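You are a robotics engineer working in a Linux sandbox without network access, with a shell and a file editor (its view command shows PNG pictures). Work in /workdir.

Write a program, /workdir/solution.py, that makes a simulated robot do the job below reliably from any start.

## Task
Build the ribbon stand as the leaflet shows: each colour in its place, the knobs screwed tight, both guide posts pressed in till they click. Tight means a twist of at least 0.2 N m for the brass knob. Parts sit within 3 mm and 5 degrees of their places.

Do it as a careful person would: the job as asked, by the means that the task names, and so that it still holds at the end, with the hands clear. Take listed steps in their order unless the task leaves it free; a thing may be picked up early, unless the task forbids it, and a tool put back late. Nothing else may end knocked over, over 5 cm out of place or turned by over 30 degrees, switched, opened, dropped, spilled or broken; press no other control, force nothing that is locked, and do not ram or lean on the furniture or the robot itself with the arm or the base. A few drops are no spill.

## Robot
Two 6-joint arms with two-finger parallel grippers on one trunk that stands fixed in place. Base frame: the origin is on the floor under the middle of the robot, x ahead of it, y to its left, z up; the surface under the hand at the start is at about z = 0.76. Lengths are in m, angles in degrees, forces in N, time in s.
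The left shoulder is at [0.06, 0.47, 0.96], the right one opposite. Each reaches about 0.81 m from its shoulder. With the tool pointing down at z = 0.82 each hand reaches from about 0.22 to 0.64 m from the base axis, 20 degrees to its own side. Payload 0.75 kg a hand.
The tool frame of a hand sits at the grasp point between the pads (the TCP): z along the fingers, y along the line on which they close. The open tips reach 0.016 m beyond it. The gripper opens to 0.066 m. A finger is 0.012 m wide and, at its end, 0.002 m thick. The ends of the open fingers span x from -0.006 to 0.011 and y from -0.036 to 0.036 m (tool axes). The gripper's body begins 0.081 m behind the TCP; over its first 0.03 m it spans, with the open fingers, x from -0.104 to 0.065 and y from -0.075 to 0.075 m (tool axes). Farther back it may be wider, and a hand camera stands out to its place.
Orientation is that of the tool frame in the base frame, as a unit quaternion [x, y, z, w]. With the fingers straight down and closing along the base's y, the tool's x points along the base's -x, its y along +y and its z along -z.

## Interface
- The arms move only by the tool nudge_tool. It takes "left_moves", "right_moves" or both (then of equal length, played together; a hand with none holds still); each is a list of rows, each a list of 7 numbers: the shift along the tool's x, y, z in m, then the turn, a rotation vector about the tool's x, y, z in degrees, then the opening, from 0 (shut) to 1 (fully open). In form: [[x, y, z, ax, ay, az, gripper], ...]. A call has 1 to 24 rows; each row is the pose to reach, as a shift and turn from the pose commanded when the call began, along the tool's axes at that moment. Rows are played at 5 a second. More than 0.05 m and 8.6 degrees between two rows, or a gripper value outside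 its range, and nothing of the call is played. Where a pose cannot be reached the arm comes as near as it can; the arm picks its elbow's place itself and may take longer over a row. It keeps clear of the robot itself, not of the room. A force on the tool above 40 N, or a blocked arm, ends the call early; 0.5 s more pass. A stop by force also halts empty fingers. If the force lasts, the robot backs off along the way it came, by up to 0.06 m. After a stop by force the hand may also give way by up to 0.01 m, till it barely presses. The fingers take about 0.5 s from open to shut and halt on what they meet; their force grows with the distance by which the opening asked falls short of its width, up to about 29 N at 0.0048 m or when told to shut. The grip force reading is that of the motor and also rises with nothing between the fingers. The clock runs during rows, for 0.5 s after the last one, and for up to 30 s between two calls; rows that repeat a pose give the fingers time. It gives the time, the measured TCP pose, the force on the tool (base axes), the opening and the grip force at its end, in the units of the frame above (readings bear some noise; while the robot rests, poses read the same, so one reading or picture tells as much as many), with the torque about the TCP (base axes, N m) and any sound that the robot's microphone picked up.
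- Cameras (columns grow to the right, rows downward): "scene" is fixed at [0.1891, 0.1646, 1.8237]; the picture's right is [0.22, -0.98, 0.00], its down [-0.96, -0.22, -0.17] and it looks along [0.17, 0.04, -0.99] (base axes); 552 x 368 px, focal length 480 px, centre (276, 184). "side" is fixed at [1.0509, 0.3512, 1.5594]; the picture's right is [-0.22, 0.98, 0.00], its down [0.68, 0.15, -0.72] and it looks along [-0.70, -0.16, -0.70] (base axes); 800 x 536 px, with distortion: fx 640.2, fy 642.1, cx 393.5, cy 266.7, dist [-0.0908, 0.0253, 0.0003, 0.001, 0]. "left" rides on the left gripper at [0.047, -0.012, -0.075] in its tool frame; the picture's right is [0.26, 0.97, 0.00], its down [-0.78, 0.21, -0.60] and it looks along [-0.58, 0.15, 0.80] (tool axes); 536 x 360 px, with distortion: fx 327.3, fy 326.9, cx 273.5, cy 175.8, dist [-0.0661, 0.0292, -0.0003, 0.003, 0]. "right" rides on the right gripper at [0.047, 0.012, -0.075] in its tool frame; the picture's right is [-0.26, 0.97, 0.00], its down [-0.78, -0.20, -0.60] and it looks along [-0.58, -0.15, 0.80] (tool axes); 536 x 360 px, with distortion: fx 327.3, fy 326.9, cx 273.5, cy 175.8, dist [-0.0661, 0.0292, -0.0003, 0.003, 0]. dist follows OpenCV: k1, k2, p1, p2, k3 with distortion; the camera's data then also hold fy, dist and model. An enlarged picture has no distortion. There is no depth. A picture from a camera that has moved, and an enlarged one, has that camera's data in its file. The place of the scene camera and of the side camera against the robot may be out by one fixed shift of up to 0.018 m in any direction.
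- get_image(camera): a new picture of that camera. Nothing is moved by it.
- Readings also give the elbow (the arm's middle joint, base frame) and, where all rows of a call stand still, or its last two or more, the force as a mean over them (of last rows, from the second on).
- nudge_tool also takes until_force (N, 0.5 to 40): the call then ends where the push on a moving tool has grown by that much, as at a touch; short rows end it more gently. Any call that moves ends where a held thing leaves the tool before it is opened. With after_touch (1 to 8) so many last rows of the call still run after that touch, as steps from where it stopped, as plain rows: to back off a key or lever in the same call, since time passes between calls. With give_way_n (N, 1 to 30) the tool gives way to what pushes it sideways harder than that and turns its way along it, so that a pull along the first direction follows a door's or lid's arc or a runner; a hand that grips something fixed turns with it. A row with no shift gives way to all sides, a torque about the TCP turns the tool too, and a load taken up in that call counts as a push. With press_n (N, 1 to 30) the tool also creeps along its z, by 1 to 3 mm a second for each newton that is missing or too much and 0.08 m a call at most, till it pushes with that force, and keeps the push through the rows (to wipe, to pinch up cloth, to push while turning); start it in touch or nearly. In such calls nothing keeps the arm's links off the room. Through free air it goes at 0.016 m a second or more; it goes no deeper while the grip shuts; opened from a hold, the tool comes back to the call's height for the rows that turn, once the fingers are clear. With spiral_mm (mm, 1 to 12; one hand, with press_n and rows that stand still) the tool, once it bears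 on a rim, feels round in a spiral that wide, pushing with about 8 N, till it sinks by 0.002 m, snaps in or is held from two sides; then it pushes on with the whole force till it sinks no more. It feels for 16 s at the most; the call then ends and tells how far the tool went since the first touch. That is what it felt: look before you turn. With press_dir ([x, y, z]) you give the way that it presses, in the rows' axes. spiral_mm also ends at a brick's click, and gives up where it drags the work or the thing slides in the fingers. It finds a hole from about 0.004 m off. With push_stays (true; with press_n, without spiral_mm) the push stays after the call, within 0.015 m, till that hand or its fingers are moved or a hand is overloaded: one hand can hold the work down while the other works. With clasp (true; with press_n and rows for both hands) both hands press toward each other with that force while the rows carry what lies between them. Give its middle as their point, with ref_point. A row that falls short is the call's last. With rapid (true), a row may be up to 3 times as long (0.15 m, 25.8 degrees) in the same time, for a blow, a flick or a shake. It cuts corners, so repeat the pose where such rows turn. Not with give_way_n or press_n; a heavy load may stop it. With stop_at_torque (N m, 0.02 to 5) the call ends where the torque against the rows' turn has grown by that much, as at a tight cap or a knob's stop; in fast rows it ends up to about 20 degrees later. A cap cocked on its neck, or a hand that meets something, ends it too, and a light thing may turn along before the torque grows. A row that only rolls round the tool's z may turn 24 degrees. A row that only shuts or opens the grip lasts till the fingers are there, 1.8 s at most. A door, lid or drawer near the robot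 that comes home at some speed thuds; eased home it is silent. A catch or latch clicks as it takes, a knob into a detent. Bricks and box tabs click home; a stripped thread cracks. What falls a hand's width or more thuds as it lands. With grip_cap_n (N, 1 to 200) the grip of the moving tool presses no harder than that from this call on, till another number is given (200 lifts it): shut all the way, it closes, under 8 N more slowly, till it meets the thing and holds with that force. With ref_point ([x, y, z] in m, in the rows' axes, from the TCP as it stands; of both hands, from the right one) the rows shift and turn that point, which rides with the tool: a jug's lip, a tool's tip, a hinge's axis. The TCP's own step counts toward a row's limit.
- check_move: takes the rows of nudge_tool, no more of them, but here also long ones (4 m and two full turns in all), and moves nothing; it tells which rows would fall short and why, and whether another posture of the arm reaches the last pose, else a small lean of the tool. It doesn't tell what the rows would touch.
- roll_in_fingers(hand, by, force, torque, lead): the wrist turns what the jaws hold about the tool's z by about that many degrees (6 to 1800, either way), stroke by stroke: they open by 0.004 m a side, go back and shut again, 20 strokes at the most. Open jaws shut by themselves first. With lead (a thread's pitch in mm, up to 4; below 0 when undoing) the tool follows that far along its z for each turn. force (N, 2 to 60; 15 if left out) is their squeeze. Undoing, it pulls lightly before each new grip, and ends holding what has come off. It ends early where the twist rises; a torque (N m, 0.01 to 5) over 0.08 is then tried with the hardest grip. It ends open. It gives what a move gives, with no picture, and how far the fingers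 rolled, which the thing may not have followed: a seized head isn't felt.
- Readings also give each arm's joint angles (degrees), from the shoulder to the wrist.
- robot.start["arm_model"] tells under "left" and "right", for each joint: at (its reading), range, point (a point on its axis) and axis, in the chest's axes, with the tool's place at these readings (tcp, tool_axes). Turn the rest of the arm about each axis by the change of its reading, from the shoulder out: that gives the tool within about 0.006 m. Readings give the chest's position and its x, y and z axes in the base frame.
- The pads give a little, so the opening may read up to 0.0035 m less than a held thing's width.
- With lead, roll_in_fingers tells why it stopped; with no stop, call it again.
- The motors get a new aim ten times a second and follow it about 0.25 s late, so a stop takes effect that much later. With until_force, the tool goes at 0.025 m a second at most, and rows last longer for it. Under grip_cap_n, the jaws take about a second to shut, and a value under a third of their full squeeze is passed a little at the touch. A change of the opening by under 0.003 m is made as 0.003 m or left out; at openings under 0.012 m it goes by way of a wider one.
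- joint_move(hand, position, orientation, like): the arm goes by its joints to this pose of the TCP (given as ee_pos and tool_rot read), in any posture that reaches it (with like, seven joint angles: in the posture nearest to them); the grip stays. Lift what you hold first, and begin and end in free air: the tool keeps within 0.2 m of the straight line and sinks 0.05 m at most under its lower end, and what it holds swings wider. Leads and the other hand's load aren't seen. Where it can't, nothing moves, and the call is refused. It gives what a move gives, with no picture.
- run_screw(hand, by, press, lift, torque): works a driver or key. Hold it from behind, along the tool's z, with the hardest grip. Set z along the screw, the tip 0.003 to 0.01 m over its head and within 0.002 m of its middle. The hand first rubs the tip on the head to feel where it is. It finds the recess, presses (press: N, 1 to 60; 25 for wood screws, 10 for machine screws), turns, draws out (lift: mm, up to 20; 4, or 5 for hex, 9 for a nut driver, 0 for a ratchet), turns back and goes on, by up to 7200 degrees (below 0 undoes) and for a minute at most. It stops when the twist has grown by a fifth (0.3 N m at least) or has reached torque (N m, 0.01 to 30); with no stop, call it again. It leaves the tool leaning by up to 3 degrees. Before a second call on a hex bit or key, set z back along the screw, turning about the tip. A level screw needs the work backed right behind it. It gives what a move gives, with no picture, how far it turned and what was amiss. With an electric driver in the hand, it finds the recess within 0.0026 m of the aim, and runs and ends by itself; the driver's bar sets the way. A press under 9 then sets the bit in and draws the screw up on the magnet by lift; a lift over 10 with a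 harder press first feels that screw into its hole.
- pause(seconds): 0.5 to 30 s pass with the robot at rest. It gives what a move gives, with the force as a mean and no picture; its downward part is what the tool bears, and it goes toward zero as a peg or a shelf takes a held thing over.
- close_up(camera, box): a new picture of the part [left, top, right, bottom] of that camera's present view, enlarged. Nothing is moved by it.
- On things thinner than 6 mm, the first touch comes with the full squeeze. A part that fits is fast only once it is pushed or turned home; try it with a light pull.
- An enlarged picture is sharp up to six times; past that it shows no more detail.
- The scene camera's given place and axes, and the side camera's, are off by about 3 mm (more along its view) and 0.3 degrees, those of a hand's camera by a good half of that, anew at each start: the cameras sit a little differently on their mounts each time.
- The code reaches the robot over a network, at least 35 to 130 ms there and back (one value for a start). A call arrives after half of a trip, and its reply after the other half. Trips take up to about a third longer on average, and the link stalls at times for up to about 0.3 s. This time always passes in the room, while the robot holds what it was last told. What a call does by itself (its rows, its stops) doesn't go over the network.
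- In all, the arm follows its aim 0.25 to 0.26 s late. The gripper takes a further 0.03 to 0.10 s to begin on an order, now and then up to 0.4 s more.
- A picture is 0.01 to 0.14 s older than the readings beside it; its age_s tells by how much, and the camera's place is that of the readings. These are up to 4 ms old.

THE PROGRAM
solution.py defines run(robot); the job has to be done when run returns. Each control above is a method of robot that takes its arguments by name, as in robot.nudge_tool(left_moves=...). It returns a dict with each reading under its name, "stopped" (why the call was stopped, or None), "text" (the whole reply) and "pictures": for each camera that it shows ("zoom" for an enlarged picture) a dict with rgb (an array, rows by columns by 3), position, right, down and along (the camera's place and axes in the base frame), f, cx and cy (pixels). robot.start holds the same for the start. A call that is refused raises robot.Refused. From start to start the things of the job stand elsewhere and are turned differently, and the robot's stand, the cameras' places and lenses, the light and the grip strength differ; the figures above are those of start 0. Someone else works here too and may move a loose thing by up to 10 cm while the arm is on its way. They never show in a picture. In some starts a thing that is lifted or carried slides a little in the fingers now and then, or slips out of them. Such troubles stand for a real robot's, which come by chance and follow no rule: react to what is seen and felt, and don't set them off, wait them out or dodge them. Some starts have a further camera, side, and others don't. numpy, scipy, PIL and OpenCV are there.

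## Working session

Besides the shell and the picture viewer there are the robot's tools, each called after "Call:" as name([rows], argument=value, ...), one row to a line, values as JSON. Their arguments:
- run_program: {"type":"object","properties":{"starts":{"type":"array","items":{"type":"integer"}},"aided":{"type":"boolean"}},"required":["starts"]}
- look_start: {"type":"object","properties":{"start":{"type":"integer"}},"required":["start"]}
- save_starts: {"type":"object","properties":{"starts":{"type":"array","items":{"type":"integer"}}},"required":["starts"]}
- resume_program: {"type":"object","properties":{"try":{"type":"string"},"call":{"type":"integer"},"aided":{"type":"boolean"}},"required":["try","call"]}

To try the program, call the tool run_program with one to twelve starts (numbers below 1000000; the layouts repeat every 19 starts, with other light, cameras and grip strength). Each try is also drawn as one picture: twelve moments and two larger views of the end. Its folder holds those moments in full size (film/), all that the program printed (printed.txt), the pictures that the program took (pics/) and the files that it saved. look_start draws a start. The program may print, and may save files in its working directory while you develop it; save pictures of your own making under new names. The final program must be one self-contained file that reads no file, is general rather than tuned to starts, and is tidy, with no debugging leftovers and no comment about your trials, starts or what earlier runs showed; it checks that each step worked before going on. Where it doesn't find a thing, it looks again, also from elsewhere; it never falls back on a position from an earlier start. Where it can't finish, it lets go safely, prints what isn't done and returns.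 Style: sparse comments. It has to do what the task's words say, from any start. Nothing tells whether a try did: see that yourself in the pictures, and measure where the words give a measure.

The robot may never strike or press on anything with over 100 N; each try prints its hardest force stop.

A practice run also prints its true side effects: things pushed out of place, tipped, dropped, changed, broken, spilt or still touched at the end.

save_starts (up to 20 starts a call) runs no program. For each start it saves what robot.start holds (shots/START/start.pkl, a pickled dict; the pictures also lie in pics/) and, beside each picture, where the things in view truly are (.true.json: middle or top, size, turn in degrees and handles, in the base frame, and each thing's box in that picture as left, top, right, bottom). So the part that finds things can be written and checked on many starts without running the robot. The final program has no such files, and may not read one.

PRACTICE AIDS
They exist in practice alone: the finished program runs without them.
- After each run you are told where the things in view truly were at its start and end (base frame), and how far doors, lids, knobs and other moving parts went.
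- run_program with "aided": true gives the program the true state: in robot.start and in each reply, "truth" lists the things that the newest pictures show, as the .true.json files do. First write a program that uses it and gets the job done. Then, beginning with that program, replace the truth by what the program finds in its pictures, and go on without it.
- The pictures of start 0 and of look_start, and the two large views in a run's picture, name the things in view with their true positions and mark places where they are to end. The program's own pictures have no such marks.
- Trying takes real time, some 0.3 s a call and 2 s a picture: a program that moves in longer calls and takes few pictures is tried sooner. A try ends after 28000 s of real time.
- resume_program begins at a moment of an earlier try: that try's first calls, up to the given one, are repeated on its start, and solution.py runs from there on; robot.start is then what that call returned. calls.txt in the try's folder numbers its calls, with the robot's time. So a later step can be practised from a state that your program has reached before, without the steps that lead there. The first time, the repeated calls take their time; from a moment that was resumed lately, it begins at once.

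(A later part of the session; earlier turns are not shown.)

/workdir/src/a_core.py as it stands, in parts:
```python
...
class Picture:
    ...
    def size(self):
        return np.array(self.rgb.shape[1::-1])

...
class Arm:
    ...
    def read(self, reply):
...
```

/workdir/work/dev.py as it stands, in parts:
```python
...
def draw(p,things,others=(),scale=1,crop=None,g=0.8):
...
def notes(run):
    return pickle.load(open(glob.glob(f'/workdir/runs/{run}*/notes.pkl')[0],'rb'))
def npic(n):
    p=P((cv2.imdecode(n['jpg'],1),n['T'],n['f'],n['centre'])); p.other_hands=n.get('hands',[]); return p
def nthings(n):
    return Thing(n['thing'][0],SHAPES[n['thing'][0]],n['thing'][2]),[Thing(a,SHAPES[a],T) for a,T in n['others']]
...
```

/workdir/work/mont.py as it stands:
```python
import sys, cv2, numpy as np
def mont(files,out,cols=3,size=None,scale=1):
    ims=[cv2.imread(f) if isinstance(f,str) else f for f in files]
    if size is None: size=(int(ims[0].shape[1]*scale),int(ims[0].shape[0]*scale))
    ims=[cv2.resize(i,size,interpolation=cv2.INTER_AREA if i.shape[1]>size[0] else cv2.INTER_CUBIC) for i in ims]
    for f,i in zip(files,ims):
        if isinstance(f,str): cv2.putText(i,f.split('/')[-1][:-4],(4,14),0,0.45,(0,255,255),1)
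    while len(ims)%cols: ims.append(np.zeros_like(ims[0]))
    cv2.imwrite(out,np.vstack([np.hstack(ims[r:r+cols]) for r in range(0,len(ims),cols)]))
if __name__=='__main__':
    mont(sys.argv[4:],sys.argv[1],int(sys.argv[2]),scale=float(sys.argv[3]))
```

```bash
cd /workdir && cat src/e_plan.py work/devlog.py work/dev.py work/show.py work/dd.py work/ed.py
```

```text
# ---------------------------------------------------------------- planning holds

# A finger's sections (z, x from, x to, thickness) and the boxes of the hand's body, in the tool's frame, in mm.
SECTIONS = np.array([(-81, -25, 25, 35), (-50, -28, 30, 30), (-34, -26, 21, 20), (6, -6, 12.5, 5), (16, -3, 11, 2.5)])
BODY = [((-25, 25), (-75, 75), (-112, -81)), ((-113, -25), (-22, 22), (-135, -95)),
        ((43, 65), (-24, 24), (-89, -67)), ((-30, 25), (-25, 25), (-230, -112))]
WIDTHS = {RING: 0.036, WIDE_REEL: 0.056, NARROW_REEL: 0.056, BAR: 0.024, KNOB: 0.028, POST: 0.016}


@functools.lru_cache(None)
def hand_points(opening):
    points = []
    for z in np.r_[16:-20:-4, -20:-82:-7.5]:
        low, high, thickness = (np.interp(z, SECTIONS[:, 0], SECTIONS[:, k]) for k in (1, 2, 3))
        points += itertools.product(np.linspace(low, high, 5), np.outer([-1, 1], 500 * opening + np.array(
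            [0, thickness])).ravel(), [z])
    for box in BODY:
        points += itertools.product(*(np.linspace(a, b, int((b - a) / 14) + 2) for a, b in box))
    return np.array(points) / 1000


def opening_for(shape):
    return min(WIDTHS[shape] + 0.013, Arm.FULL)


class Hold:
    """A way to hold a thing: the tool's pitch against its axis, and where on that axis the pads lie."""

    def __init__(self, pitch, height, cost=0.0, pad=(3, 0, 9)):
        self.pitch, self.height, self.cost = pitch, height, cost
        R = turn([0, 1, 0], pitch) @ hand_rotation(0)
        self.T = pose(R, (UP * height - R @ pad) / 1000)

    def tool(self, T, spin):
        return T @ pose(turn(UP, spin)) @ self.T


def holds(shape):
    def standing(pitches, tips, price, **options):
        return [Hold(pitch, tips + extra + 7 * np.cos(np.radians(pitch)) + 8 * abs(np.sin(np.radians(pitch))),
                     (pitch / price) ** 2 + extra / 2, **options) for pitch in pitches for extra in (0, 2.5)]

    if shape is POST:
        return [Hold(0, 53)] + [
            Hold(sense * (90 + lean), 24 if lean > -40 else 36, (lean / 20) ** 2, (3, 0, 9.5 + abs(lean) / 12))
            for sense in (1, -1) for lean in (0, -15, 15, -30, 30, -45)]
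    if shape is KNOB:
        return standing([0], 4, 1, pad=(0, 0, 9)) + standing([15, -15, 30, -30], 3, 15) + [Hold(pitch, 15, 4) for pitch in (45, -45, 90, -90, 135, -135)]
    if shape is BAR:
        return standing([0, 10, -10, 20, -20], 0.5, 10)
    return standing([0, 10, -10, 20, -20, 30, -30, 45, -45], 4 if shape is WIDE_REEL else 1.5, 20)


def levelled(thing):
    """The pose of a thing, turned about its axis in the one way that planning counts spins from."""
    T = thing.T
    if thing.shape in (BAR, KNOB) and thing.axis[2] > 0.7:
        return T
    across = unit(np.cross(UP, thing.axis) if abs(thing.axis[2]) < 0.995 else np.cross(thing.axis, [1, 0, 0]))
    return pose(np.array([np.cross(across, thing.axis), across, thing.axis]).T, T[:3, 3])


def facing(thing, way):
    """The pose of a thing, with its axis turned towards a way if both its ends are alike."""
    if thing.shape in (KNOB, POST) or thing.axis @ way >= 0:
        return thing.T
    return thing.T @ pose(turn([1, 0, 0], 180), 2 * thing.shape.middle)


def cheapest(option):
    return option[0]


def backed(T, distance):
    return T @ pose(None, [0, 0, -distance])


class World:
    """What is known of the things on the table."""

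    def __init__(self, table):
        self.table = table
        self.boards, self.fixed, self.loose, self.placed = [], [Thing("platform", PLATFORM, np.eye(4))], [], []
        self.base = None

    @property
    def built(self):
        return [self.base] + [part.at(self.base.T @ part.T) for part in self.placed] if self.base else []

    def parts(self, name):
        return [thing for thing in self.loose if thing.name == name]

    def is_loose(self, thing):
        """Whether a part that was found lies by itself, and not in another thing or on a spindle or hole."""
        local = apply(inverse(self.base.T), thing.middle)[:2] * 1000
        mounted = np.linalg.norm(np.array(SPINDLES + HOLES) - local, axis=1).min() < 5 and thing.axis[2] > 0.95
        return not mounted and clearance(thing.middle[None], self.loose + self.built)[0] > 0.002

    def things(self, *but):
        return [thing for thing in self.boards + self.fixed + self.built + self.loose if thing not in but]

    def room(self, T, opening, *but):
        """How far the hand in a pose stays from everything; its body counts as thicker than it is."""
        local = hand_points(round(opening, 3))
        points, margin = apply(T, local), np.interp(local[:, 2], [-0.07, 0], [0.007, 0])
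        floor = np.minimum(clearance(points, self.boards), points[:, 2] - self.table) + 0.004
        return (np.minimum(clearance(points, self.things(*self.boards, *but)), floor) - margin).min()

    def options(self, arm, thing, hold, rises=(0.02,), spins=None, but=()):
        """The tool's poses for a hold on a thing that the arm reaches, with their costs, the best first."""
        T, found = levelled(thing), []
        for spin in spins or range(0, 360, 180 if thing.shape is BAR else 15):
            tool = hold.tool(T, spin)
            lean = angle(tool[:3, 2], -UP)
            way = [tool, backed(tool, 0.025), *(raised(tool, rise) for rise in rises)]
            stretch = max(arm.stretch(step) for step in way)
            if lean > 50 or abs(tool[2, 1]) > 0.42 or stretch > 0.99:
                continue
            q = arm.solve(tool)
            if q is None:
                continue
            room = min(self.room(step, opening_for(thing.shape), thing, *but) for step in way[:2])
            if room > -0.0015:
                found.append(((lean / 40) ** 2 + (3 * tool[2, 1]) ** 2 + (max(0.006 - room, 0) / 0.003) ** 2
                              + (max(stretch - 0.94, 0) / 0.02) ** 2 + (abs(q[5]) / 165) ** 8 + (q[3] / 60) ** 2,
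                              spin, tool))
        return sorted(found, key=cheapest)

    def free_spots(self, thing):
        """Places between the arms where a thing can be set down flat and clear of the others."""
        radius = np.hypot(*thing.shape.high[:2]) / 1.4 if thing.shape is not POST else 0.03
        rim = np.array([radius * heading(k) for k in range(0, 360, 30)] + [[0, 0, 0]])
        corners = np.vstack([apply(board.T, board.shape.points)[:, :2] for board in self.boards + [self.base]])
        outline = cv2.convexHull(np.float32(corners))
        for x, y in itertools.product(np.arange(0.26, 0.5, 0.015), np.arange(-0.15, 0.2, 0.015)):
            spot = np.array([x, y, self.table + 0.004])
            if cv2.pointPolygonTest(outline, (x, y), True) < radius - 0.02:
                continue
            inside = clearance(spot + rim * (1 + 0.008 / radius), self.boards) < 0
            if inside.any() != inside.all():
                continue
            spot[2] = self.table + 0.008 * inside.all()
            room = clearance(spot + rim + UP * 0.008, self.things(thing, *self.boards), 0.04).min()
            if room > 0.012:
                yield spot, room


import pickle, time, traceback, os, re, io
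np.set_printoptions(precision=2, suppress=True, linewidth=170)
LOG = open("log.txt", "w")
NOTES = []
DATA = []
def log(*a):
    print(*a, file=LOG, flush=True)
class Counted:
    def __init__(self, robot, count=0, start=None):
        self._r, self.count, self.start, self.Refused, self.time = robot, count, start or robot.start, robot.Refused, 0
    def __getattr__(self, name):
        f = getattr(self._r, name)
        def call(**k):
            self.count += 1
            reply = f(**k)
            self.time = reply.get("time_s", self.time)
            if name not in ("close_up", "get_image"):
                odd = [l for l in reply.get("text", "").split("\n") if l.strip() and not re.match(r"(left_|right_|time_s|chest |left joints|right joints)", l)]
                keys = {k: v for k, v in reply.items() if not re.match(r"(left_|right_|time_s|chest |text|pictures|stopped|truth|left joints|right joints)", k)}
                if odd or keys:
                    log("  HEARD", self.count, reply.get("time_s"), [l[:150] for l in odd], keys)
            return reply
        return call
VERBOSE = [False]
def heard(arm, reply):
    pass
LEARN = []
def learned(arm, j, side, travel):
    LEARN.append((arm.name, j, side, travel, arm.reading, arm.reading[j] - arm.command[j]))
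def played(arm):
    if arm.command is not None:
        DATA.append((arm.name, arm.robot.count, arm.robot.time, arm.reading, arm.command, arm.force, arm.reply[arm.name + "_ft_torque"], arm.T, arm.lag.copy()))
        if VERBOSE[0]: log("      ", arm.robot.count, "q", arm.reading, "lag", arm.reading - arm.command, "F", arm.force, np.round(1000 * arm.T[:3, 3], 1), "w %.1f" % (1000 * arm.width))
def note(what, picture, thing, T, support, others, arm=None):
    new = thing.at(T)
    R = arm.T[:3, :3] if arm else np.eye(3)
    d = (new.middle - thing.middle) @ R * 1000
    a = np.degrees(rotvec(T[:3, :3] @ thing.T[:3, :3].T)) @ R
    extra = ""
    if arm:
        G = inverse(arm.T) @ T
        extra = "G %s %s w %.1f" % (np.round(G[:3, 3] * 1000, 1), np.round(G[:3, 2], 3), arm.width * 1000)
    log("  #%d" % len(NOTES), what, "%.2f" % support, np.round(d, 1), np.round(a, 1), extra)
    NOTES.append(dict(what=what, jpg=cv2.imencode(".jpg", picture.rgb, [1, 93])[1], T=picture.T, f=picture.f, centre=picture.centre,
                      hands=([(picture.arm.forward(picture.joints + picture.arm.offset), picture.opening)] if picture.arm else []) + picture.other_hands, thing=(thing.name, thing.T, T), others=[(o.name, o.T) for o in others]))
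def keep(what, picture):
    log("  #%d" % len(NOTES), what)
    NOTES.append(dict(what=what, jpg=cv2.imencode(".jpg", picture.rgb, [1, 90])[1], T=picture.T, f=picture.f, centre=picture.centre, hands=[], thing=None, others=[]))
def finish():
    log("CPU", time.process_time())
    pickle.dump(NOTES, open("notes.pkl", "wb"))
    pickle.dump((DATA, LEARN), open("data.pkl", "wb"))
def named():
    G = globals()
    table = {n: v for n, v in G.items() if isinstance(v, Shape) or (isinstance(v, type) and n in ("Job", "Arm", "World", "Thing", "Hold", "Overhead", "Picture"))}
    table.update({"step%d" % k: s for k, s in enumerate(STEPS)})
    return table
def snapshot(job, label, *extra):
    table = {id(v): n for n, v in named().items()}
    table[id(job.robot)] = "robot"; table[id(job.reference)] = "reference"
    class P(pickle.Pickler):
        def persistent_id(self, o):
            return table.get(id(o))
        def reducer_override(self, o):
            if id(type(o)) in table:
                d = {k: v for k, v in o.__dict__.items() if k not in ("smooth", "finger_faces", "hidden")}
                if "finder" in d: d["finder"] = None
                if "reply" in d: d["reply"] = {k: v for k, v in d["reply"].items() if k != "pictures"}
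                return object.__new__, (type(o),), d
            return NotImplemented
    if not os.path.exists("ref.pkl"):
        r = job.reference
        pickle.dump(dict(start=job.robot.start, jpg=cv2.imencode(".jpg", r.rgb, [1, 97])[1], d={k: getattr(r, k) for k in ("given", "T", "f", "centre", "arm", "joints", "opening", "other_hands")}), open("ref.pkl", "wb"))
    b = io.BytesIO(); P(b).dump((job, extra))
    open("snap%d.pkl" % job.robot.count, "wb").write(b.getvalue())
    log("  SNAP", job.robot.count, label, job.robot.time, "cpu", round(time.process_time()))
def restore(robot, run, count):
    ref = pickle.load(open("/workdir/runs/%s/ref.pkl" % run, "rb"))
    r = Picture.__new__(Picture); r.__dict__.update(ref["d"]); r.rgb = cv2.imdecode(ref["jpg"], 1)
    table = named(); table.update(robot=Counted(robot, count, ref["start"]), reference=r)
    class U(pickle.Unpickler):
        def persistent_load(self, n):
            return table[n]
    return U(open("/workdir/runs/%s/snap%d.pkl" % (run, count), "rb")).load()
import pickle,glob,sys,os
for f in sorted(glob.glob('/workdir/src/*.py')): exec(compile(open(f).read(),f,'exec'))
np.set_printoptions(precision=2,suppress=True,linewidth=170)
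sys.path.insert(0,'/workdir/work')
from mont import mont
def P(t):
    p=Picture.__new__(Picture); p.rgb,p.T,p.f,p.centre=t[:4]; p.given=p.T; p.arm=None; p.other_hands=[]; return p
def gam(a,g=0.8): return (255*(a[:,:,::-1]/255.)**g).astype(np.uint8).copy()
def grid(p,o,u,v,w,h,s=12,name=''):
    a,b=np.meshgrid(np.arange(-w*s//2,w*s//2)/s,-np.arange(-h*s//2,h*s//2)/s)
    im=gam(p.sample(p.project(o+(a[...,None]*u+b[...,None]*v)/1000)))
    ov=im.copy()
    for k in range(-100,101,5):
        c=(0,255,255) if k==0 else (0,255,0)
        x=w*s//2+k*s; y=h*s//2-k*s
        cv2.line(ov,(x,0),(x,h*s),c,1); cv2.line(ov,(0,y),(w*s,y),c,1)
    im=cv2.addWeighted(im,0.7,ov,0.3,0); cv2.putText(im,name,(4,14),0,0.5,(0,255,255),1)
    return im
import time, json
class FakeRobot:
    def __init__(s,start): s.start=start
def unpack(d,arms):
    p=Picture.__new__(Picture); p.rgb=cv2.imdecode(d['png'],1); p.T,p.given,p.f,p.centre=d['T'],d['given'],d['f'],d['centre']
    p.arm=arms.get(d['arm']); p.joints=d['joints']; p.opening=d['opening']; p.other_hands=[]; return p
def load(k,cal=True):
    f=glob.glob(f'/workdir/runs/01[01]_start{190+k}/data.pkl')[0]
    d=pickle.load(open(f,'rb')); r=FakeRobot(d['start'])
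    arms={n:Arm(r,n) for n in('left','right')}; O=Overhead(r)
    pics=[unpack(p,arms) for p in d['pics']]
    z=None
    if cal:
        c=pickle.load(open(f'/workdir/work/cal{k}.pkl','rb'))
        for n,a in arms.items(): a.offset,a.mount,a.shift=c[n]
        O.T=c['O']; z=c['z']
        for p in pics: p.T=p.arm.camera_pose(p) if p.arm else O.T
    return arms,O,pics,d['truth'],z
def log(*a): print(*a)
def draw(p,things,others=(),scale=1,crop=None,g=0.8):
    im=gam(p.rgb,g)
    o=np.zeros(2)
    if crop:
        c=p.project(things[0].middle); h=int(crop*p.f/np.linalg.norm(p.eye-things[0].middle)); o=np.round(c-h).astype(int)
        im=cv2.warpAffine(im,np.float32([[1,0,-o[0]],[0,1,-o[1]]]),(2*h,2*h)); scale=scale/(2*h)
    im=cv2.resize(im,None,fx=scale,fy=scale,interpolation=cv2.INTER_CUBIC)
    for t in things:
        pts,w=t.shape.edges(apply(inverse(t.T),p.eye)); pts=apply(t.T,pts); rays=unit(p.eye-pts)
        sight=pts[:,None]+SIGHT[:,None]*rays[:,None]
        seen=clearance(sight,[*things,*others],0.001).min(1)>-0.0002
        px=p.project(pts); hid=p.screened(pts)
        for q,hh in zip(px[seen],hid[seen]):
            if np.abs(q).max()<1e4: cv2.circle(im,tuple((((q-o+0.5)*scale-0.5)*16).astype(int).tolist()),16,(0,0,255) if hh else (0,255,0),-1,cv2.LINE_AA,4)
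    return im
def heard(*a): pass
def note(*a): pass
SHAPES={**{n:v[0] for n,v in KINDS.items()},'leaflet':LEAFLET,'platform':PLATFORM}
def offline(k):
    arms,O,pics,truth,z=load(k)
    j=Job.__new__(Job); j.left,j.right=arms['left'],arms['right']; j.world=w=World(z); j.base_seen_from=None; j.held={j.left:None,j.right:None}; j.arms=(j.left,j.right); j.holds={}; j.failed=[]; j.finder=None; j.as_found=[1]; j.last_seen=[]
    for n,T in pickle.load(open(f'/workdir/work/world{k}.pkl','rb')):
        t=Thing(n,SHAPES[n],T)
        if n=='leaflet': w.fixed.append(t)
        elif 'board' in n: w.boards.append(t)
        elif n=='base': w.base=t
        else: w.loose.append(t)
    return j
def notes(run):
    return pickle.load(open(glob.glob(f'/workdir/runs/{run}*/notes.pkl')[0],'rb'))
def npic(n):
    p=P((cv2.imdecode(n['jpg'],1),n['T'],n['f'],n['centre'])); p.other_hands=n.get('hands',[]); return p
def nthings(n):
    return Thing(n['thing'][0],SHAPES[n['thing'][0]],n['thing'][2]),[Thing(a,SHAPES[a],T) for a,T in n['others']]
def played(*a): pass
def snapshot(*a): pass
def keep(*a): pass
def learned(*a): pass
exec(open('/workdir/work/dev.py').read())
N=notes(sys.argv[1]); ims=[]
for i in sys.argv[2:]:
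    n=N[int(i)]; p=npic(n)
    if n['thing']:
        t,o=nthings(n)
        im=draw(p,[t],o,scale=536/p.size[0]) if p.size[0]<1000 else draw(p,[t],o,scale=360,crop=0.15)
    else: im=cv2.resize(gam(p.rgb),(536,360),interpolation=cv2.INTER_AREA)
    pad=np.zeros((360,536,3),np.uint8); pad[:im.shape[0],:im.shape[1]]=im[:360,:536]; im=pad
    cv2.putText(im,f"{i} {n['what']}",(4,14),0,0.5,(0,255,255),1); ims.append(im)
c=3 if len(ims)>4 else 2 if len(ims)>1 else 1
while len(ims)%c: ims.append(ims[0]*0)
cv2.imwrite('/workdir/work/a.png',np.vstack([np.hstack(ims[i:i+c]) for i in range(0,len(ims),c)]))
import pickle,sys,glob,numpy as np
np.set_printoptions(precision=2,suppress=True,linewidth=190)
D,L=pickle.load(open(glob.glob(f'/workdir/runs/{sys.argv[1]}*/data.pkl')[0],'rb'))
for d in D:
    if int(sys.argv[2])<=d[1]<=int(sys.argv[3]): print(d[0][0],d[1],'q',d[3],'lag',d[3]-d[4],'F',d[5],np.round(d[7][:3,3]*1000,1))
import re
def sub(path, old, new, count=1):
    s=open(path).read(); assert old in s, (path, old[:60]); open(path,'w').write(s.replace(old,new,count))
def between(path, a, b, new):
    s=open(path).read(); i=s.index(a); j=s.index(b,i); open(path,'w').write(s[:i]+new+s[j:])
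A='src/a_core.py'; B='src/b_calib.py'; C='src/c_model.py'; D='src/d_find.py'; E='src/e_plan.py'; F='src/f_job.py'
```

```bash
cd /workdir && for k in 1919 1920 1923 1925 1927 1928 1930 1931 1932 1933 1934 1940; do echo "== $k $(grep CPU runs/027_start$k/log.txt) $(grep -c crack runs/027_start$k/log.txt) $(tail -n 1 runs/027_start$k/calls.txt | cut -c1-60)"; grep TROUBLE runs/027_start$k/log.txt | sort | uniq -c; done; ls runs/027_start1930
```

```text
== 1919 CPU 67.9936879 0 1064 1806.5 s nudge_tool
== 1920 CPU 402.877126829 0 2078 4057.3 s nudge_tool
      1 TROUBLE a pose is out of reach
      5 TROUBLE no guide post is found
      1 TROUBLE the guide post is not where it was seen
      1 TROUBLE the right arm was stopped: stopped in row 4 (right hand): the held thing left the tool; the commanded pose is now the measured one
== 1923 CPU 151.693409791 0 1500 2553.8 s nudge_tool
      1 TROUBLE no knob is found
      1 TROUBLE the fingers do not get down round the knob
      1 TROUBLE the guide post does not go in
      1 TROUBLE the right arm was stopped: stopped in row 4 (right hand): the held thing left the tool; the commanded pose is now the measured one
== 1925 CPU 122.502554645 0 856 1418.5 s nudge_tool
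      1 TROUBLE a pose is out of reach
      1 TROUBLE the left arm was stopped: stopped in row 4 (left hand): the held thing left the tool; the commanded pose is now the measured one
      7 TROUBLE there is no way to take the top bar
== 1927 CPU 120.835114421 0 1368 2244.0 s nudge_tool
      8 TROUBLE the fingers do not get down round the guide post
      1 TROUBLE the red reel is not where it was seen
== 1928 CPU 76.586805782 0 1319 2094.1 s nudge_tool
      1 TROUBLE the knob is not on its stud
== 1930 CPU 118.952915723 0 1439 2481.3 s nudge_tool
      8 TROUBLE the fingers do not get down round the guide post
      1 TROUBLE the spacer ring is not where it was seen
== 1931 CPU 164.408159752 0 1632 2796.7 s nudge_tool
      5 TROUBLE the fingers do not get down round the knob
      1 TROUBLE the right arm was stopped: stopped in row 4 (right hand): the held thing left the tool; the commanded pose is now the measured one
== 1932 CPU 425.151954763 0 2174 4060.6 s nudge_tool
      8 TROUBLE no knob is found
      1 TROUBLE the knob is not on its stud
== 1933 CPU 68.052727685 0 1111 1783.5 s nudge_tool
      1 TROUBLE the spacer ring is not where it was seen
== 1934 CPU 424.894855895 0 1545 3053.1 s nudge_tool
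      8 TROUBLE no blue reel is found
== 1940 CPU 79.309358331 0 1108 1803.7 s nudge_tool
      1 TROUBLE the knob does not go in
      1 TROUBLE the knob is not in its place
calls.txt
data.pkl
film
film.png
log.txt
notes.pkl
pics
printed.txt
ref.pkl
snap1029.pkl
snap1055.pkl
snap1096.pkl
snap1143.pkl
snap119.pkl
snap1197.pkl
snap1243.pkl
snap1298.pkl
snap1350.pkl
snap139.pkl
snap1400.pkl
snap162.pkl
snap189.pkl
snap228.pkl
snap254.pkl
snap268.pkl
snap282.pkl
snap299.pkl
snap315.pkl
snap331.pkl
snap349.pkl
snap366.pkl
snap382.pkl
snap433.pkl
snap449.pkl
snap465.pkl
snap479.pkl
snap495.pkl
snap510.pkl
snap527.pkl
snap548.pkl
snap563.pkl
snap700.pkl
snap750.pkl
snap845.pkl
snap893.pkl
snap986.pkl
solution.py
```

```bash
cd /workdir && grep -n "STEP guide" runs/027_start1930/log.txt | head -3; awk '/STEP guide/{c++} c>=1' runs/027_start1930/log.txt | cut -c1-170 | head -130
```

```text
545:STEP guide post False
580:STEP guide post False
593:STEP guide post True
STEP guide post False
  SNAP 986 step 1722.5 cpu 71
  plan None inf
  handover -90 1.4
  #152 fit guide post 0.63 [-0.4  0.   0.2] [ 1.1 -0.4 -0.3] 
  #153 fit guide post 0.66 [-0.1  0.1  0.1] [-0.2  0.1  0.2] 
    settled 0 [-0.52 -0.32] above -0.0 askew -0.39
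    settled 1 [-0.63 -0.29] above 7.8 askew -0.51
    sunk 3 above 1.6 beyond 0.66 [-4.5 -6.4 12.4]
  gripped 0.0106 33.0 [-2.15 -0.44 -1.65]
  #154 held guide post 0.70 [ 0.1 -0.1 -0.1] [-0.   0.1  0.9] G [29.1  0.  11.4] [-1.   -0.01 -0.01] w 10.6
  #155 held guide post 0.86 [ 0.8  0.  -0.2] [-0.   0.8  0.2] G [29.9  0.1 10.8] [-1.   -0.01  0.  ] w 10.6
  #156 offered post 0.63 [-0.7  0.1 -1.2] [-0.2 -0.1 -0. ] 
  #157 offered post 0.71 [-0.3 -0.5 -0.3] [-0.2 -0.2  0. ] 
    settled 1 [ 0.46 -0.2 ] above 5.2 askew -0.43
    sunk 1 above -1.7 beyond -0.17 [-3.5  8.4 -0.2]
  gripped 0.0141 [-1.52 -0.52  0.76]
  #158 held guide post 0.73 [ 0.9 -0.1  0.2] [-0.   1.9  0. ] G [ 6.3  0.8 61.4] [-0.03 -0.01 -1.  ] w 14.1
  SNAP 1029 fetched 1799.9 cpu 74
  #159 held guide post 0.75 [ 0.1 -0.  -0.1] [-0.  -0.2  0. ] G [ 6.3  0.7 61.4] [-0.03 -0.01 -1.  ] w 14.1
  #160 fit base 0.77 [-0.  -0.6  0. ] [-0.   0.   0.1] 
    settled 3 [-0.19  0.08] above 4.5 askew -0.85
    sunk 2 above 0.9 beyond 0.44 [-2.9  4.1  3.6]
  entered -9.6 [ 0.75 -1.91  1.43]
  #161 fit base 0.89 [0.1 0.3 0.1] [ 0. -0. -0.] 
  #162 fit guide post 0.78 [0.3 0.4 0.5] [-1.1  1.3 -0. ] 
  seat [-0.51 -0.1   0.48] 1.7
    settled 0 [ 0.01 -0.55] above 9.8 askew -0.03
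    sunk 1 above 5.1 beyond 0.76 [-6.5  3.8  8.6]
    push [-6.7  3.9 10.5] [405.34 253.04 829.35] 
  HEARD 1051 1831.9 ['heard: snap'] {'heard': 'snap'}
    push [-7.1  3.7 13.2] [405.62 253.4  828.55] snap
  #163 fit base 0.88 [0.1 0.  0. ] [ 0. -0. -0.] 
  #164 fit guide post 0.79 [ 0.4  0.2 -0.5] [-1.2  1.2 -0. ] 
  seat [-0.46  0.17 -0.48] 1.7
STEP guide post False
  SNAP 1055 step 1835.3 cpu 75
  plan None inf
  #165 fit base 0.87 [-0.  -0.4  0.8] [-0.2  0.3  0. ] 
  handover -90 4.6
  #166 fit guide post 0.61 [ 0.4  1.2 -0.6] [ 1.6 -0.5  0.6] 
  #167 fit guide post 0.70 [-0.1 -0.4  0.3] [ 0.3 -0.1 -0.2] 
    settled 3 [-0.04 -0.37] above 0.9 askew 0.88
    settled 2 [-0.53 -0.31] above 12.7 askew 0.29
    sunk 1 above 12.2 beyond 1.01 [-9.4 -7.7 15.9]
TROUBLE the fingers do not get down round the guide post
  #168 survey
  #169 fit base 0.67 [ 0.2 -0.2 -0.1] [ 0. -0. -0.] 
STEP guide post True
  SNAP 1096 step 1889.1 cpu 78
  #170 fit base 0.90 [-0.3  0.1  0.3] [-0.1  0.   0.1] 
  #171 examined guide post 0.13 [0.2  0.18 0.19] [346. 193. 800.] 0.00 [0. 0. 0.] [0. 0. 0.] 
  plan None inf
  handover 90 4.7
  #172 fit guide post 0.62 [ 0.  -0.3  1.2] [-0.4  0.1 -0. ] 
  #173 fit guide post 0.65 [0.2 0.5 0.2] [ 0.1 -0.   0.1] 
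    settled 1 [1.15 0.81] above -0.6 askew -0.02
    settled 3 [0.83 0.75] above 11.1 askew 0.58
    sunk 1 above 10.9 beyond 1.20 [-5.7 -4.6 15.8]
TROUBLE the fingers do not get down round the guide post
  #174 survey
  #175 fit base 0.67 [ 0.3 -0.1 -0.1] [ 0.  -0.  -0.1] 
STEP guide post True
  SNAP 1143 step 1963.1 cpu 82
  #176 fit base 0.88 [-0.   0.4 -0.2] [0.1 0.1 0.1] 
  #177 examined guide post 0.08 [0.21 0.14 0.1 ] [350. 190. 801.] 0.00 [0. 0. 0.] [0. 0. 0.] 
  found guide post [('0.45', [460.0, -141.0, 773.0], '0.02'), ('0.20', [430.0, -143.0, 807.0], '-0.98'), ('0.17', [453.0, -155.0, 775.0], '-0.08'), ('0.16', [444.0, -142.
  #178 examined guide post 0.67 [0.71 0.66 0.69] [ 460. -142.  774.] 0.39 [0. 0. 0.] [0. 0. 0.] 
  #179 examined guide post 0.67 [0.7  0.65 0.69] [ 460. -141.  774.] 0.39 [0. 0. 0.] [0. 0. 0.] 
  #180 examined guide post 0.28 [0.48 0.09 0.47] [ 433. -141.  808.] 0.18 [0. 0. 0.] [0. 0. 0.] 
  #181 examined guide post 0.36 [0.4  0.37 0.34] [ 456. -146.  776.] 0.35 [0. 0. 0.] [0. 0. 0.] 
  plan None inf
  handover -90 8.0
  #182 fit guide post 0.61 [-0.2  0.3 -1.3] [ 1.2 -0.3 -0.2] 
  #183 fit guide post 0.67 [ 0.  -0.3  0.4] [-0.4  0.1 -0.3] 
    settled 0 [-0.48 -0.1 ] above -0.0 askew 0.12
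    settled 5 [ 0.08 -0.31] above 14.3 askew -0.23
    sunk 1 above 12.4 beyond 1.33 [-0.5 -1.2 17.8]
TROUBLE the fingers do not get down round the guide post
  #184 survey
  #185 fit base 0.67 [ 0.1 -0.5 -0. ] [ 0.  -0.  -0.1] 
STEP guide post True
  SNAP 1197 step 2051.4 cpu 88
  #186 fit base 0.88 [-0.1 -0.1  0.3] [-0.1  0.1  0.1] 
  #187 examined guide post 0.11 [0.23 0.17 0.14] [349. 194. 801.] 0.00 [0. 0. 0.] [0. 0. 0.] 
  plan None inf
  handover 90 7.9
  #188 fit guide post 0.62 [ 0.4 -0.   1.2] [-1.3  0.4  0.1] 
  #189 fit guide post 0.64 [-0.1  0.6  0.3] [ 0.2 -0.1  0. ] 
    settled 1 [ 0.19 -0.95] above -0.6 askew 0.71
    settled 2 [ 0.03 -0.12] above 11.1 askew 0.65
    sunk 1 above 10.9 beyond 1.10 [-7.3 -4.7 13.7]
TROUBLE the fingers do not get down round the guide post
  #190 survey
  #191 fit base 0.68 [0.1 0.  0.1] [ 0.  -0.  -0.1] 
STEP guide post True
  SNAP 1243 step 2124.9 cpu 92
  #192 fit base 0.89 [-0.2  0.1 -0.1] [ 0. -0.  0.] 
  #193 examined guide post 0.11 [0.2  0.18 0.12] [349. 195. 802.] 0.00 [0. 0. 0.] [0. 0. 0.] 
  found guide post [('0.42', [458.0, -143.0, 773.0], '0.02'), ('0.21', [444.0, -153.0, 794.0], '-0.98'), ('0.15', [450.0, -159.0, 775.0], '-0.10'), ('0.15', [466.0, -119.
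  #194 examined guide post 0.65 [0.68 0.63 0.67] [ 458. -143.  774.] 0.38 [0. 0. 0.] [0. 0. 0.] 
  #195 examined guide post 0.65 [0.68 0.63 0.67] [ 458. -143.  774.] 0.38 [0. 0. 0.] [0. 0. 0.] 
  #196 examined guide post 0.34 [0.49 0.19 0.49] [ 441. -151.  791.] 0.26 [0. 0. 0.] [0. 0. 0.] 
  #197 examined guide post 0.31 [0.36 0.3  0.33] [ 449. -152.  774.] 0.24 [0. 0. 0.] [0. 0. 0.] 
  plan None inf
  relay right 120 10.5 [314.99  -9.99 774.35] [ 0.71 -0.71  0.  ]
  #198 fit guide post 0.62 [-0.5  0.6  0.3] [ 1.1 -0.3 -0.2] 
  #199 fit guide post 0.77 [ 0.  -0.   0.1] [-0.6  0.2 -0. ] 
    settled 2 [-1.58  0.71] above 0.1 askew -0.86
    settled 2 [ 0.5  -0.64] above 10.9 askew 0.74
    sunk 1 above 10.6 beyond 1.11 [-7.  -3.4 17.4]
TROUBLE the fingers do not get down round the guide post
  #200 survey
  #201 fit base 0.67 [ 0.2 -0.1 -0. ] [ 0. -0. -0.] 
STEP guide post True
  SNAP 1298 step 2224.8 cpu 102
  #202 fit base 0.87 [-0.2  0.1  0.1] [-0.   0.1  0.1] 
  #203 examined guide post 0.11 [0.2  0.19 0.14] [347. 193. 803.] 0.00 [0. 0. 0.] [0. 0. 0.] 
  found guide post [('0.42', [462.0, -138.0, 773.0], '0.02'), ('0.21', [446.0, -150.0, 794.0], '-0.97'), ('0.15', [454.0, -155.0, 775.0], '-0.13'), ('0.08', [454.0, -121.
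  #204 examined guide post 0.65 [0.67 0.63 0.67] [ 461. -138.  774.] 0.36 [0. 0. 0.] [0. 0. 0.] 
  #205 examined guide post 0.65 [0.68 0.63 0.67] [ 461. -138.  774.] 0.37 [0. 0. 0.] [0. 0. 0.] 
  #206 examined guide post 0.30 [0.44 0.2  0.41] [ 444. -148.  792.] 0.28 [0. 0. 0.] [0. 0. 0.] 
  #207 examined guide post 0.34 [0.38 0.33 0.35] [ 452. -148.  773.] 0.21 [0. 0. 0.] [0. 0. 0.] 
  plan None inf
  handover -105 7.6
  #208 fit guide post 0.66 [-0.2  1.  -1.5] [ 1.1 -0.3 -0. ] 
  #209 fit guide post 0.75 [0.4 0.  0.5] [-0.3  0.1  0.3] 
    settled 1 [1.36 0.49] above -5.6 askew -0.43
    settled 2 [-0.55 -0.06] above 17.4 askew 1.34
    sunk 1 above 16.6 beyond 1.77 [-6.5 -6.2 19.4]
```

```bash
cd /workdir && python3 work/show.py 027_start1930 166 167 173 178 183 209 && python3 work/dd.py 027_start1930 1064 1080
```

```text
r 1065 q [ 38.78  41.89  74.72   1.89  63.38 -34.04] lag [ 0.54  0.39 -0.01 -0.4   0.61  0.82] F [-8.6 -7.2  2.6] [ 456.5 -143.2  807.9]
r 1068 q [ 39.16  42.29  74.61   2.27  62.24 -34.13] lag [ 0.37  0.37 -0.44 -0.03  0.78  0.71] F [-1.8 -2.8  2.5] [ 456.4 -137.4  804.9]
r 1069 q [ 39.17  42.28  74.67   1.52  62.43 -33.36] lag [ 0.39  2.1  -0.32 -0.31 -0.01  0.43] F [ 9.4  7.4 -4.4] [ 457.  -139.8  804.7]
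r 1070 q [ 39.29  42.25  74.74   0.6   62.84 -33.38] lag [0.27 1.1  0.02 0.06 0.03 0.4 ] F [-4.9 -5.  -1.3] [ 456.7 -142.2  804.6]
r 1071 q [ 39.3   42.26  74.46  -0.03  63.   -33.35] lag [ 0.28  1.11 -0.26  0.12  0.84  0.44] F [-3.8 -2.9 -0.5] [ 458.7 -143.   805.8]
r 1072 q [ 39.26  43.55  74.19   2.15  61.05 -34.16] lag [ 0.44 -0.23 -0.5  -0.22  1.17  0.68] F [-10.2  -9.7   9.5] [ 458.4 -135.   795.6]
r 1073 q [ 39.06  44.16  73.1    2.01  62.39 -33.52] lag [ 0.7   0.25 -0.6   0.18  0.3   0.23] F [-11.5  -5.7   4.1] [ 459.9 -136.7  795.1]
r 1074 q [ 39.02  44.19  72.92   0.73  62.68 -33.39] lag [ 0.33  0.87 -0.24  0.27  0.38  0.36] F [-1.2 -0.7  1.1] [ 462.6 -140.1  795.6]
r 1075 q [ 39.    44.58  72.28   0.74  63.3  -33.41] lag [ 0.31 -1.06 -0.88 -0.11  1.11  0.17] F [-9.4 -7.7 15.9] [ 463.1 -139.9  795.1]
r 1078 q [ 38.99  44.63  72.2    0.73  63.29 -33.41] lag [ 0.31  0.84 -0.96 -0.11  1.11  0.17] F [5.3 4.2 7.8] [ 463.4 -139.7  795. ]
r 1079 q [ 38.94  44.54  72.3    0.72  63.17 -33.45] lag [ 0.26  0.75 -0.85 -0.12  0.98  0.13] F [2.1 0.6 1. ] [ 463.8 -140.1  795.3]
r 1080 q [ 38.95  42.67  71.07   0.89  67.43 -33.46] lag [ 0.25  2.66 -0.39  0.04  0.43  0.13] F [-0.9 -1.  -4.2] [ 461.3 -141.3  818.1]
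```

View /workdir/work/a.png

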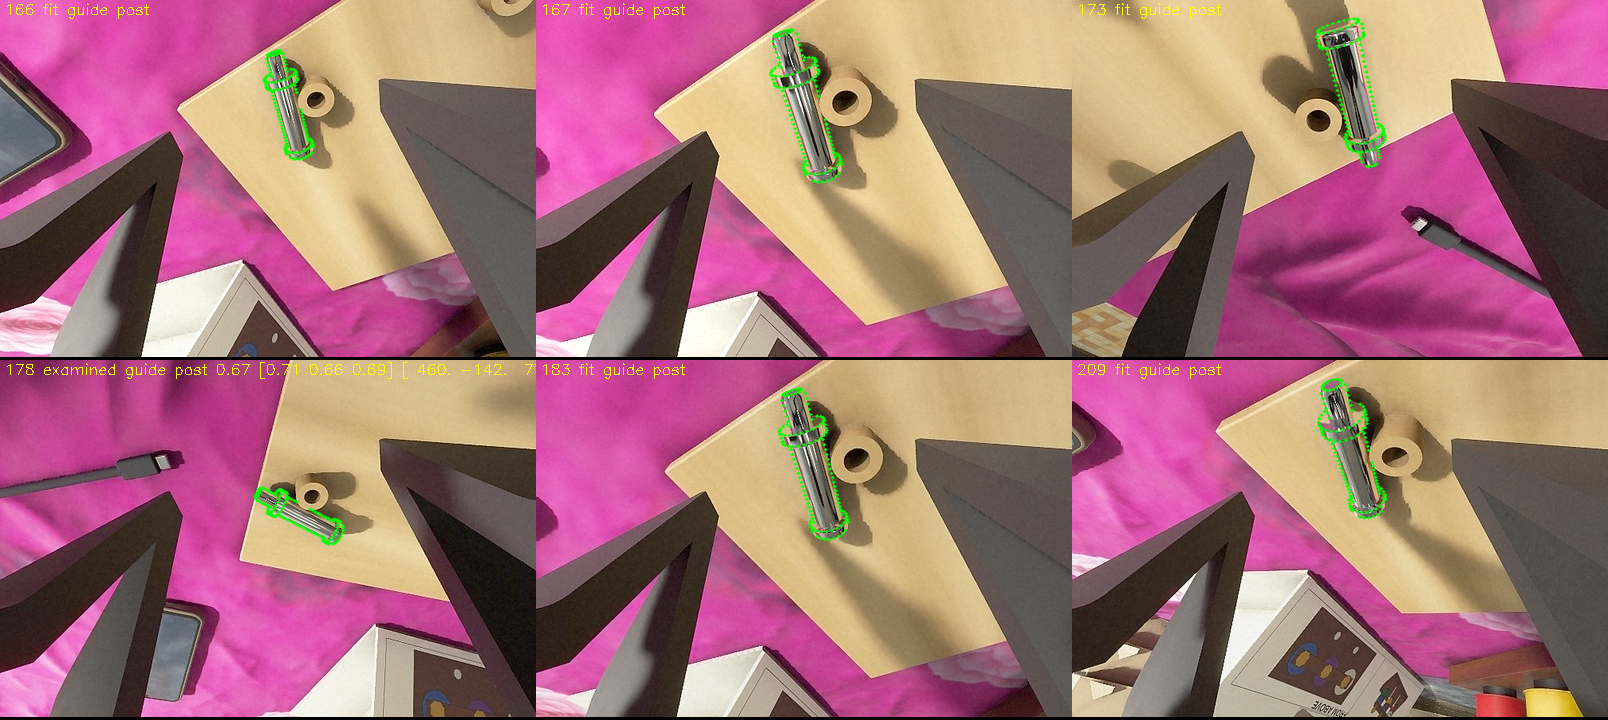

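```bash
cd /workdir && cat > work/show2.py <<'E'
exec(open('/workdir/work/dev.py').read())
N=notes(sys.argv[1]); ims=[]
for i in sys.argv[2:]:
    n=N[int(i)]; p=npic(n)
    t,o=nthings(n)
    im=draw(p,[t]+[x for x in o if x.name not in('platform',)],[],scale=536/p.size[0])
    pad=np.zeros((360,536,3),np.uint8); pad[:im.shape[0],:im.shape[1]]=im[:360,:536]; im=pad
    cv2.putText(im,f"{i} {n['what']}",(4,14),0,0.5,(0,255,255),1); ims.append(im)
c=3 if len(ims)>4 else 2 if len(ims)>1 else 1
while len(ims)%c: ims.append(ims[0]*0)
cv2.imwrite('/workdir/work/a.png',np.vstack([np.hstack(ims[i:i+c]) for i in range(0,len(ims),c)]))
E
python3 work/show2.py 027_start1930 152 167 178 183; awk '/STEP guide/{c++} c>=1' runs/027_start1927/log.txt | cut -c1-170 | head -75
```

```text
STEP guide post False
  SNAP 922 step 1527.6 cpu 64
  plan None inf
  handover 90 2.3
  #146 fit guide post 0.62 [ 0.2  1.2 -0. ] [-0.7  0.1  1.2] 
  #147 fit guide post nan [ 0.8 -1.4  0.2] [-0.2  0.2  0.7] 
  #148 fit guide post 0.67 [0.2 0.  0. ] [ 0.  -0.1  0.2] 
    settled 0 [-0.77  0.92] above -0.0 askew 0.14
    settled 0 [-0.09  0.7 ] above 4.6 askew 0.03
    sunk 2 above -0.3 beyond 0.19 [-0.5  0.2  3.8]
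  gripped 0.0106 33.3 [0.35 0.37 0.14]
  #149 held guide post 0.67 [-0.8 -0.1 -0. ] [0.  0.  0.4] G [-22.1  -0.4   9.5] [ 1.    0.01 -0.01] w 10.6
  #150 held guide post 0.67 [-0.2 -0.  -0.3] [-0.   0.2 -0.2] G [-22.3  -0.3   9.2] [ 1.    0.01 -0.01] w 10.6
  #151 offered post 0.66 [1.1 0.2 1.3] [1.4 0.3 0.4] 
  #152 offered post 0.65 [0.3 0.2 0.6] [-0.1  0.1 -0.1] 
    settled 0 [ 0.17 -0.71] above 4.7 askew 0.04
    sunk 1 above -1.9 beyond -0.21 [-3.8  5.9  0. ]
  gripped 0.0144 [2.13 0.5  0.69]
  #153 held guide post 0.72 [ 0.  -0.   0.3] [-0.  -0.1  0. ] G [-0.2 -1.1 61.6] [ 0.02  0.01 -1.  ] w 14.4
  SNAP 964 fetched 1607.1 cpu 67
  #154 held guide post 0.74 [ 0.6 -0.1  0.7] [-0.2  0.4 -0. ] G [ 0.6 -1.1 62.3] [ 0.01  0.01 -1.  ] w 14.4
  #155 fit base nan [-0.8 -0.4 -0.1] [-0.  0.  0.] 
    settled 0 [-0.26 -0.19] above 4.7 askew -0.17
    sunk 2 above 2.7 beyond 0.69 [-7.5  4.2  9.3]
  entered -7.8 [ 2.74 -0.83  3.16]
  #156 fit base 0.89 [-0.7 -0.6 -0.3] [-0.   0.1 -0. ] 
  #157 fit guide post 0.53 [-0.4  0.8 -0.7] [ 0.8  0.6 -0. ] 
  seat [ 0.56 -0.73 -0.71] 1.0
    settled 1 [ 0.86 -0.22] above 14.2 askew -0.03
    sunk 1 above 15.2 beyond 1.62 [-7.7  1.5 20.7]
    push [-1.9  1.8 26. ] [459.9  286.26 837.23] 
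    push [-3.7  1.7 26.7] [460.23 286.16 837.22] 
    push [-3.   0.9 29.4] [460.33 286.16 837.13] 
    push [ 3.4 -1.5 34.4] [460.23 286.16 837.03] 
  #158 fit base 0.87 [0.  0.3 0. ] [ 0. -0.  0.] 
  #159 fit guide post 0.48 [-0.  -0.2 -0.3] [ 0.2 -0.1 -0. ] 
  seat [-0.02  0.2  -0.33] 0.2
STEP guide post False
  SNAP 988 step 1632.6 cpu 68
  plan None inf
  handover -90 4.4
  #160 fit guide post 0.65 [ 0.3 -0.4 -0.5] [ 0.7 -0.7  0.6] 
  #161 fit guide post 0.70 [-0.3  0.   0.8] [-0.2  0.2  0.3] 
    settled 0 [-0.15  1.06] above -0.0 askew -0.14
    settled 2 [-0.1  0.3] above 12.8 askew 0.38
    sunk 1 above 11.8 beyond 1.39 [-2.6 -4.7 19.2]
TROUBLE the fingers do not get down round the guide post
  #162 survey
  #163 fit base 0.73 [-0.4 -0.2  1. ] [ 0. -0.  0.] 
STEP guide post True
  SNAP 1024 step 1677.1 cpu 72
  #164 fit base 0.81 [ 0.2 -0.1  0.2] [-0.   0.1  0.1] 
  #165 examined guide post 0.09 [0.13 0.12 0.13] [371. 298. 798.] 0.00 [0. 0. 0.] [0. 0. 0.] 
  plan None inf
  handover 90 7.0
  #166 fit guide post 0.68 [ 0.8  1.8 -0.5] [-0.4  0.3 -0.5] 
  #167 fit guide post 0.72 [-0.   0.1  1. ] [ 0.6 -0.5  0.5] 
    settled 0 [ 0.07 -0.95] above -0.0 askew -0.00
    settled 2 [-0.26 -0.71] above 7.7 askew 0.10
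    sunk 1 above 7.4 beyond 0.88 [-3.5 -5.5 14.1]
TROUBLE the fingers do not get down round the guide post
  #168 survey
  #169 fit base 0.74 [-0.4  0.   0.7] [ 0.   0.  -0.1] 
STEP guide post True
  SNAP 1072 step 1748.4 cpu 76
  #170 fit base 0.83 [ 0.6 -0.1 -0.5] [ 0.1 -0.1  0.1] 
  #171 examined guide post 0.08 [0.14 0.13 0.09] [378. 301. 800.] 0.00 [0. 0. 0.] [0. 0. 0.] 
  plan None inf
  handover 105 6.4
  #172 fit guide post 0.75 [0.4 0.5 0.6] [-0.7  0.7 -0.2] 
  #173 fit guide post 0.76 [-0.1 -0.5 -0.3] [ 0.2 -0.1  0.2] 
    settled 0 [0.12 0.96] above -0.0 askew -0.29
    settled 3 [-0.45  0.31] above 11.6 askew 0.63
    sunk 1 above 11.1 beyond 1.24 [-5.2 -9.  16.8]
TROUBLE the fingers do not get down round the guide post
```

View /workdir/work/a.png

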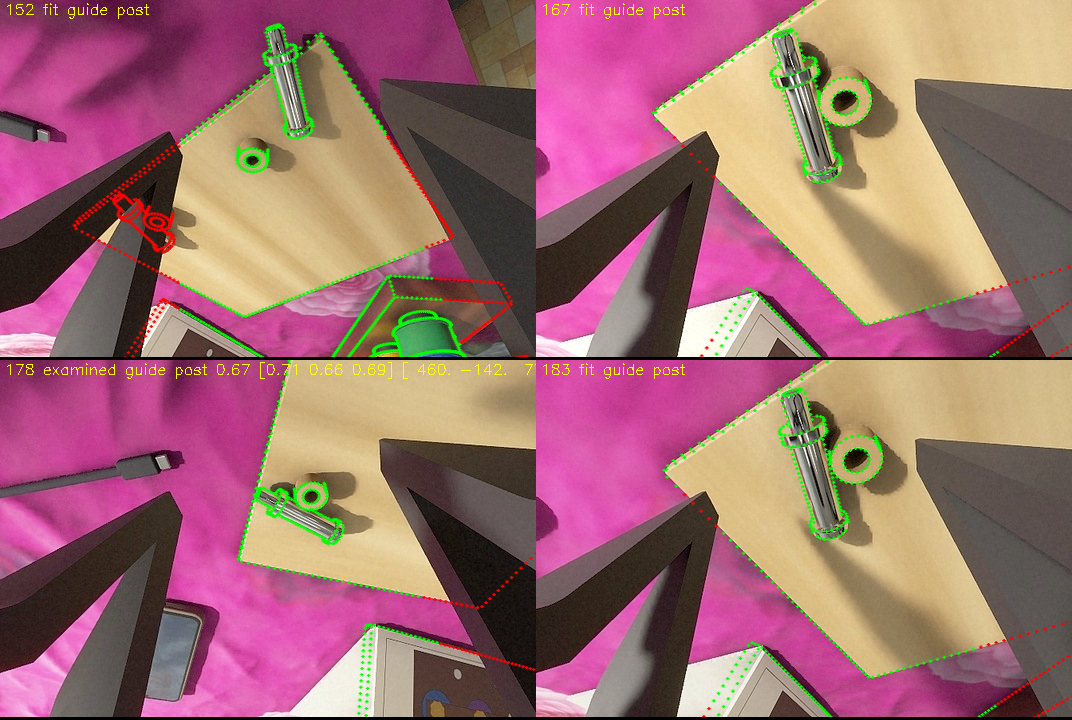

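```bash
cd /workdir && python3 work/show2.py 027_start1927 154 155 157 159 161 164; python3 work/dd.py 027_start1927 964 988
```

```text
l 965 q [24.58 24.41 94.9   0.35 61.07 24.03] lag [ 0.05 -0.06  0.34 -0.09  0.14 -0.19] F [-0.3  0.4  3.4] [457.1 290.4 860.7]
l 968 q [24.64 26.16 94.94  0.36 59.28 24.07] lag [-0.21  0.19  0.04 -0.15  0.41 -0.37] F [0.2 0.8 3.4] [459.4 288.8 847.1]
l 969 q [24.68 27.79 94.95  0.31 59.24 24.14] lag [-0.03 -0.21  0.56  0.   -0.15 -0.12] F [-9.5  4.4  5.3] [456.3 290.  834.6]
l 970 q [24.69 27.82 94.91  0.31 59.24 24.15] lag [-0.02 -0.55  0.53  0.   -0.15 -0.12] F [-7.5  4.2  9.3] [456.4 289.9 834.5]
l 971 q [24.68 27.83 94.88  0.31 59.27 24.14] lag [-0.02  0.83  0.49  0.   -0.12 -0.12] F [-0.6  0.3  2.7] [456.5 289.9 834.6]
l 972 q [24.65 27.82 94.88  0.38 59.25 24.09] lag [-0.06  0.81  0.49  0.08 -0.14 -0.18] F [-0.4  0.3  0.6] [456.6 289.9 834.7]
l 973 q [24.69 25.78 93.2   0.32 63.83 24.16] lag [-0.02  2.34  0.86  0.01 -0.57 -0.1 ] F [-1.   0.1 -6.3] [455.2 290.5 858.2]
l 976 q [24.64 25.73 92.96  0.39 64.05 24.1 ] lag [-0.07  1.21  0.39  0.08  0.07 -0.16] F [-7.3  2.6 -2.9] [456.  290.3 859.7]
l 977 q [24.64 25.74 92.86  0.39 64.14 24.1 ] lag [-0.06  1.21  0.3   0.08  0.16 -0.16] F [-4.9  2.5 -2.3] [456.2 290.2 860.1]
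l 978 q [24.75 26.93 92.14  0.33 62.35 24.2 ] lag [-0.18 -0.59  0.57  0.02  0.31 -0.22] F [-8.2  4.   9.7] [463.6 286.1 853.8]
l 979 q [24.75 26.92 92.1   0.35 63.07 24.2 ] lag [-0.07  0.74  0.51  0.04 -0.07 -0.23] F [-7.3  2.6 -1.7] [461.5 287.  854.2]
l 980 q [24.73 27.42 91.46  0.38 63.29 24.17] lag [-0.09 -1.92 -0.12  0.07  0.09 -0.22] F [-7.7  1.5 20.7] [463.5 286.1 853.2]
l 981 q [24.75 27.46 91.42  0.39 63.29 24.18] lag [-0.07 -2.17 -0.35  0.08  0.16 -0.21] F [-1.9  1.8 26. ] [463.6 285.9 853.1]
l 982 q [24.76 27.45 91.43  0.35 63.19 24.2 ] lag [-0.06 -2.46 -0.53  0.05  0.12 -0.19] F [-3.7  1.7 26.7] [463.9 285.8 853.1]
l 983 q [24.75 27.47 91.41  0.35 63.18 24.2 ] lag [-0.07 -2.73 -0.73  0.05  0.17 -0.2 ] F [-3.   0.9 29.4] [464.  285.8 853. ]
l 984 q [24.76 27.47 91.44  0.35 63.16 24.2 ] lag [-0.06 -3.01 -0.9   0.06  0.22 -0.19] F [ 3.4 -1.5 34.4] [463.9 285.8 852.9]
l 985 q [24.82 27.45 91.33  0.2  63.33 24.35] lag [-0.01  0.72  0.45 -0.1   0.04 -0.05] F [-4.   1.7  1.8] [464.  285.7 853.6]
l 986 q [24.86 26.24 90.15  0.23 66.55 24.37] lag [ 0.03  2.33  0.99 -0.08 -0.41 -0.01] F [-1.1  0.1 -6.5] [462.  286.3 868.8]
```

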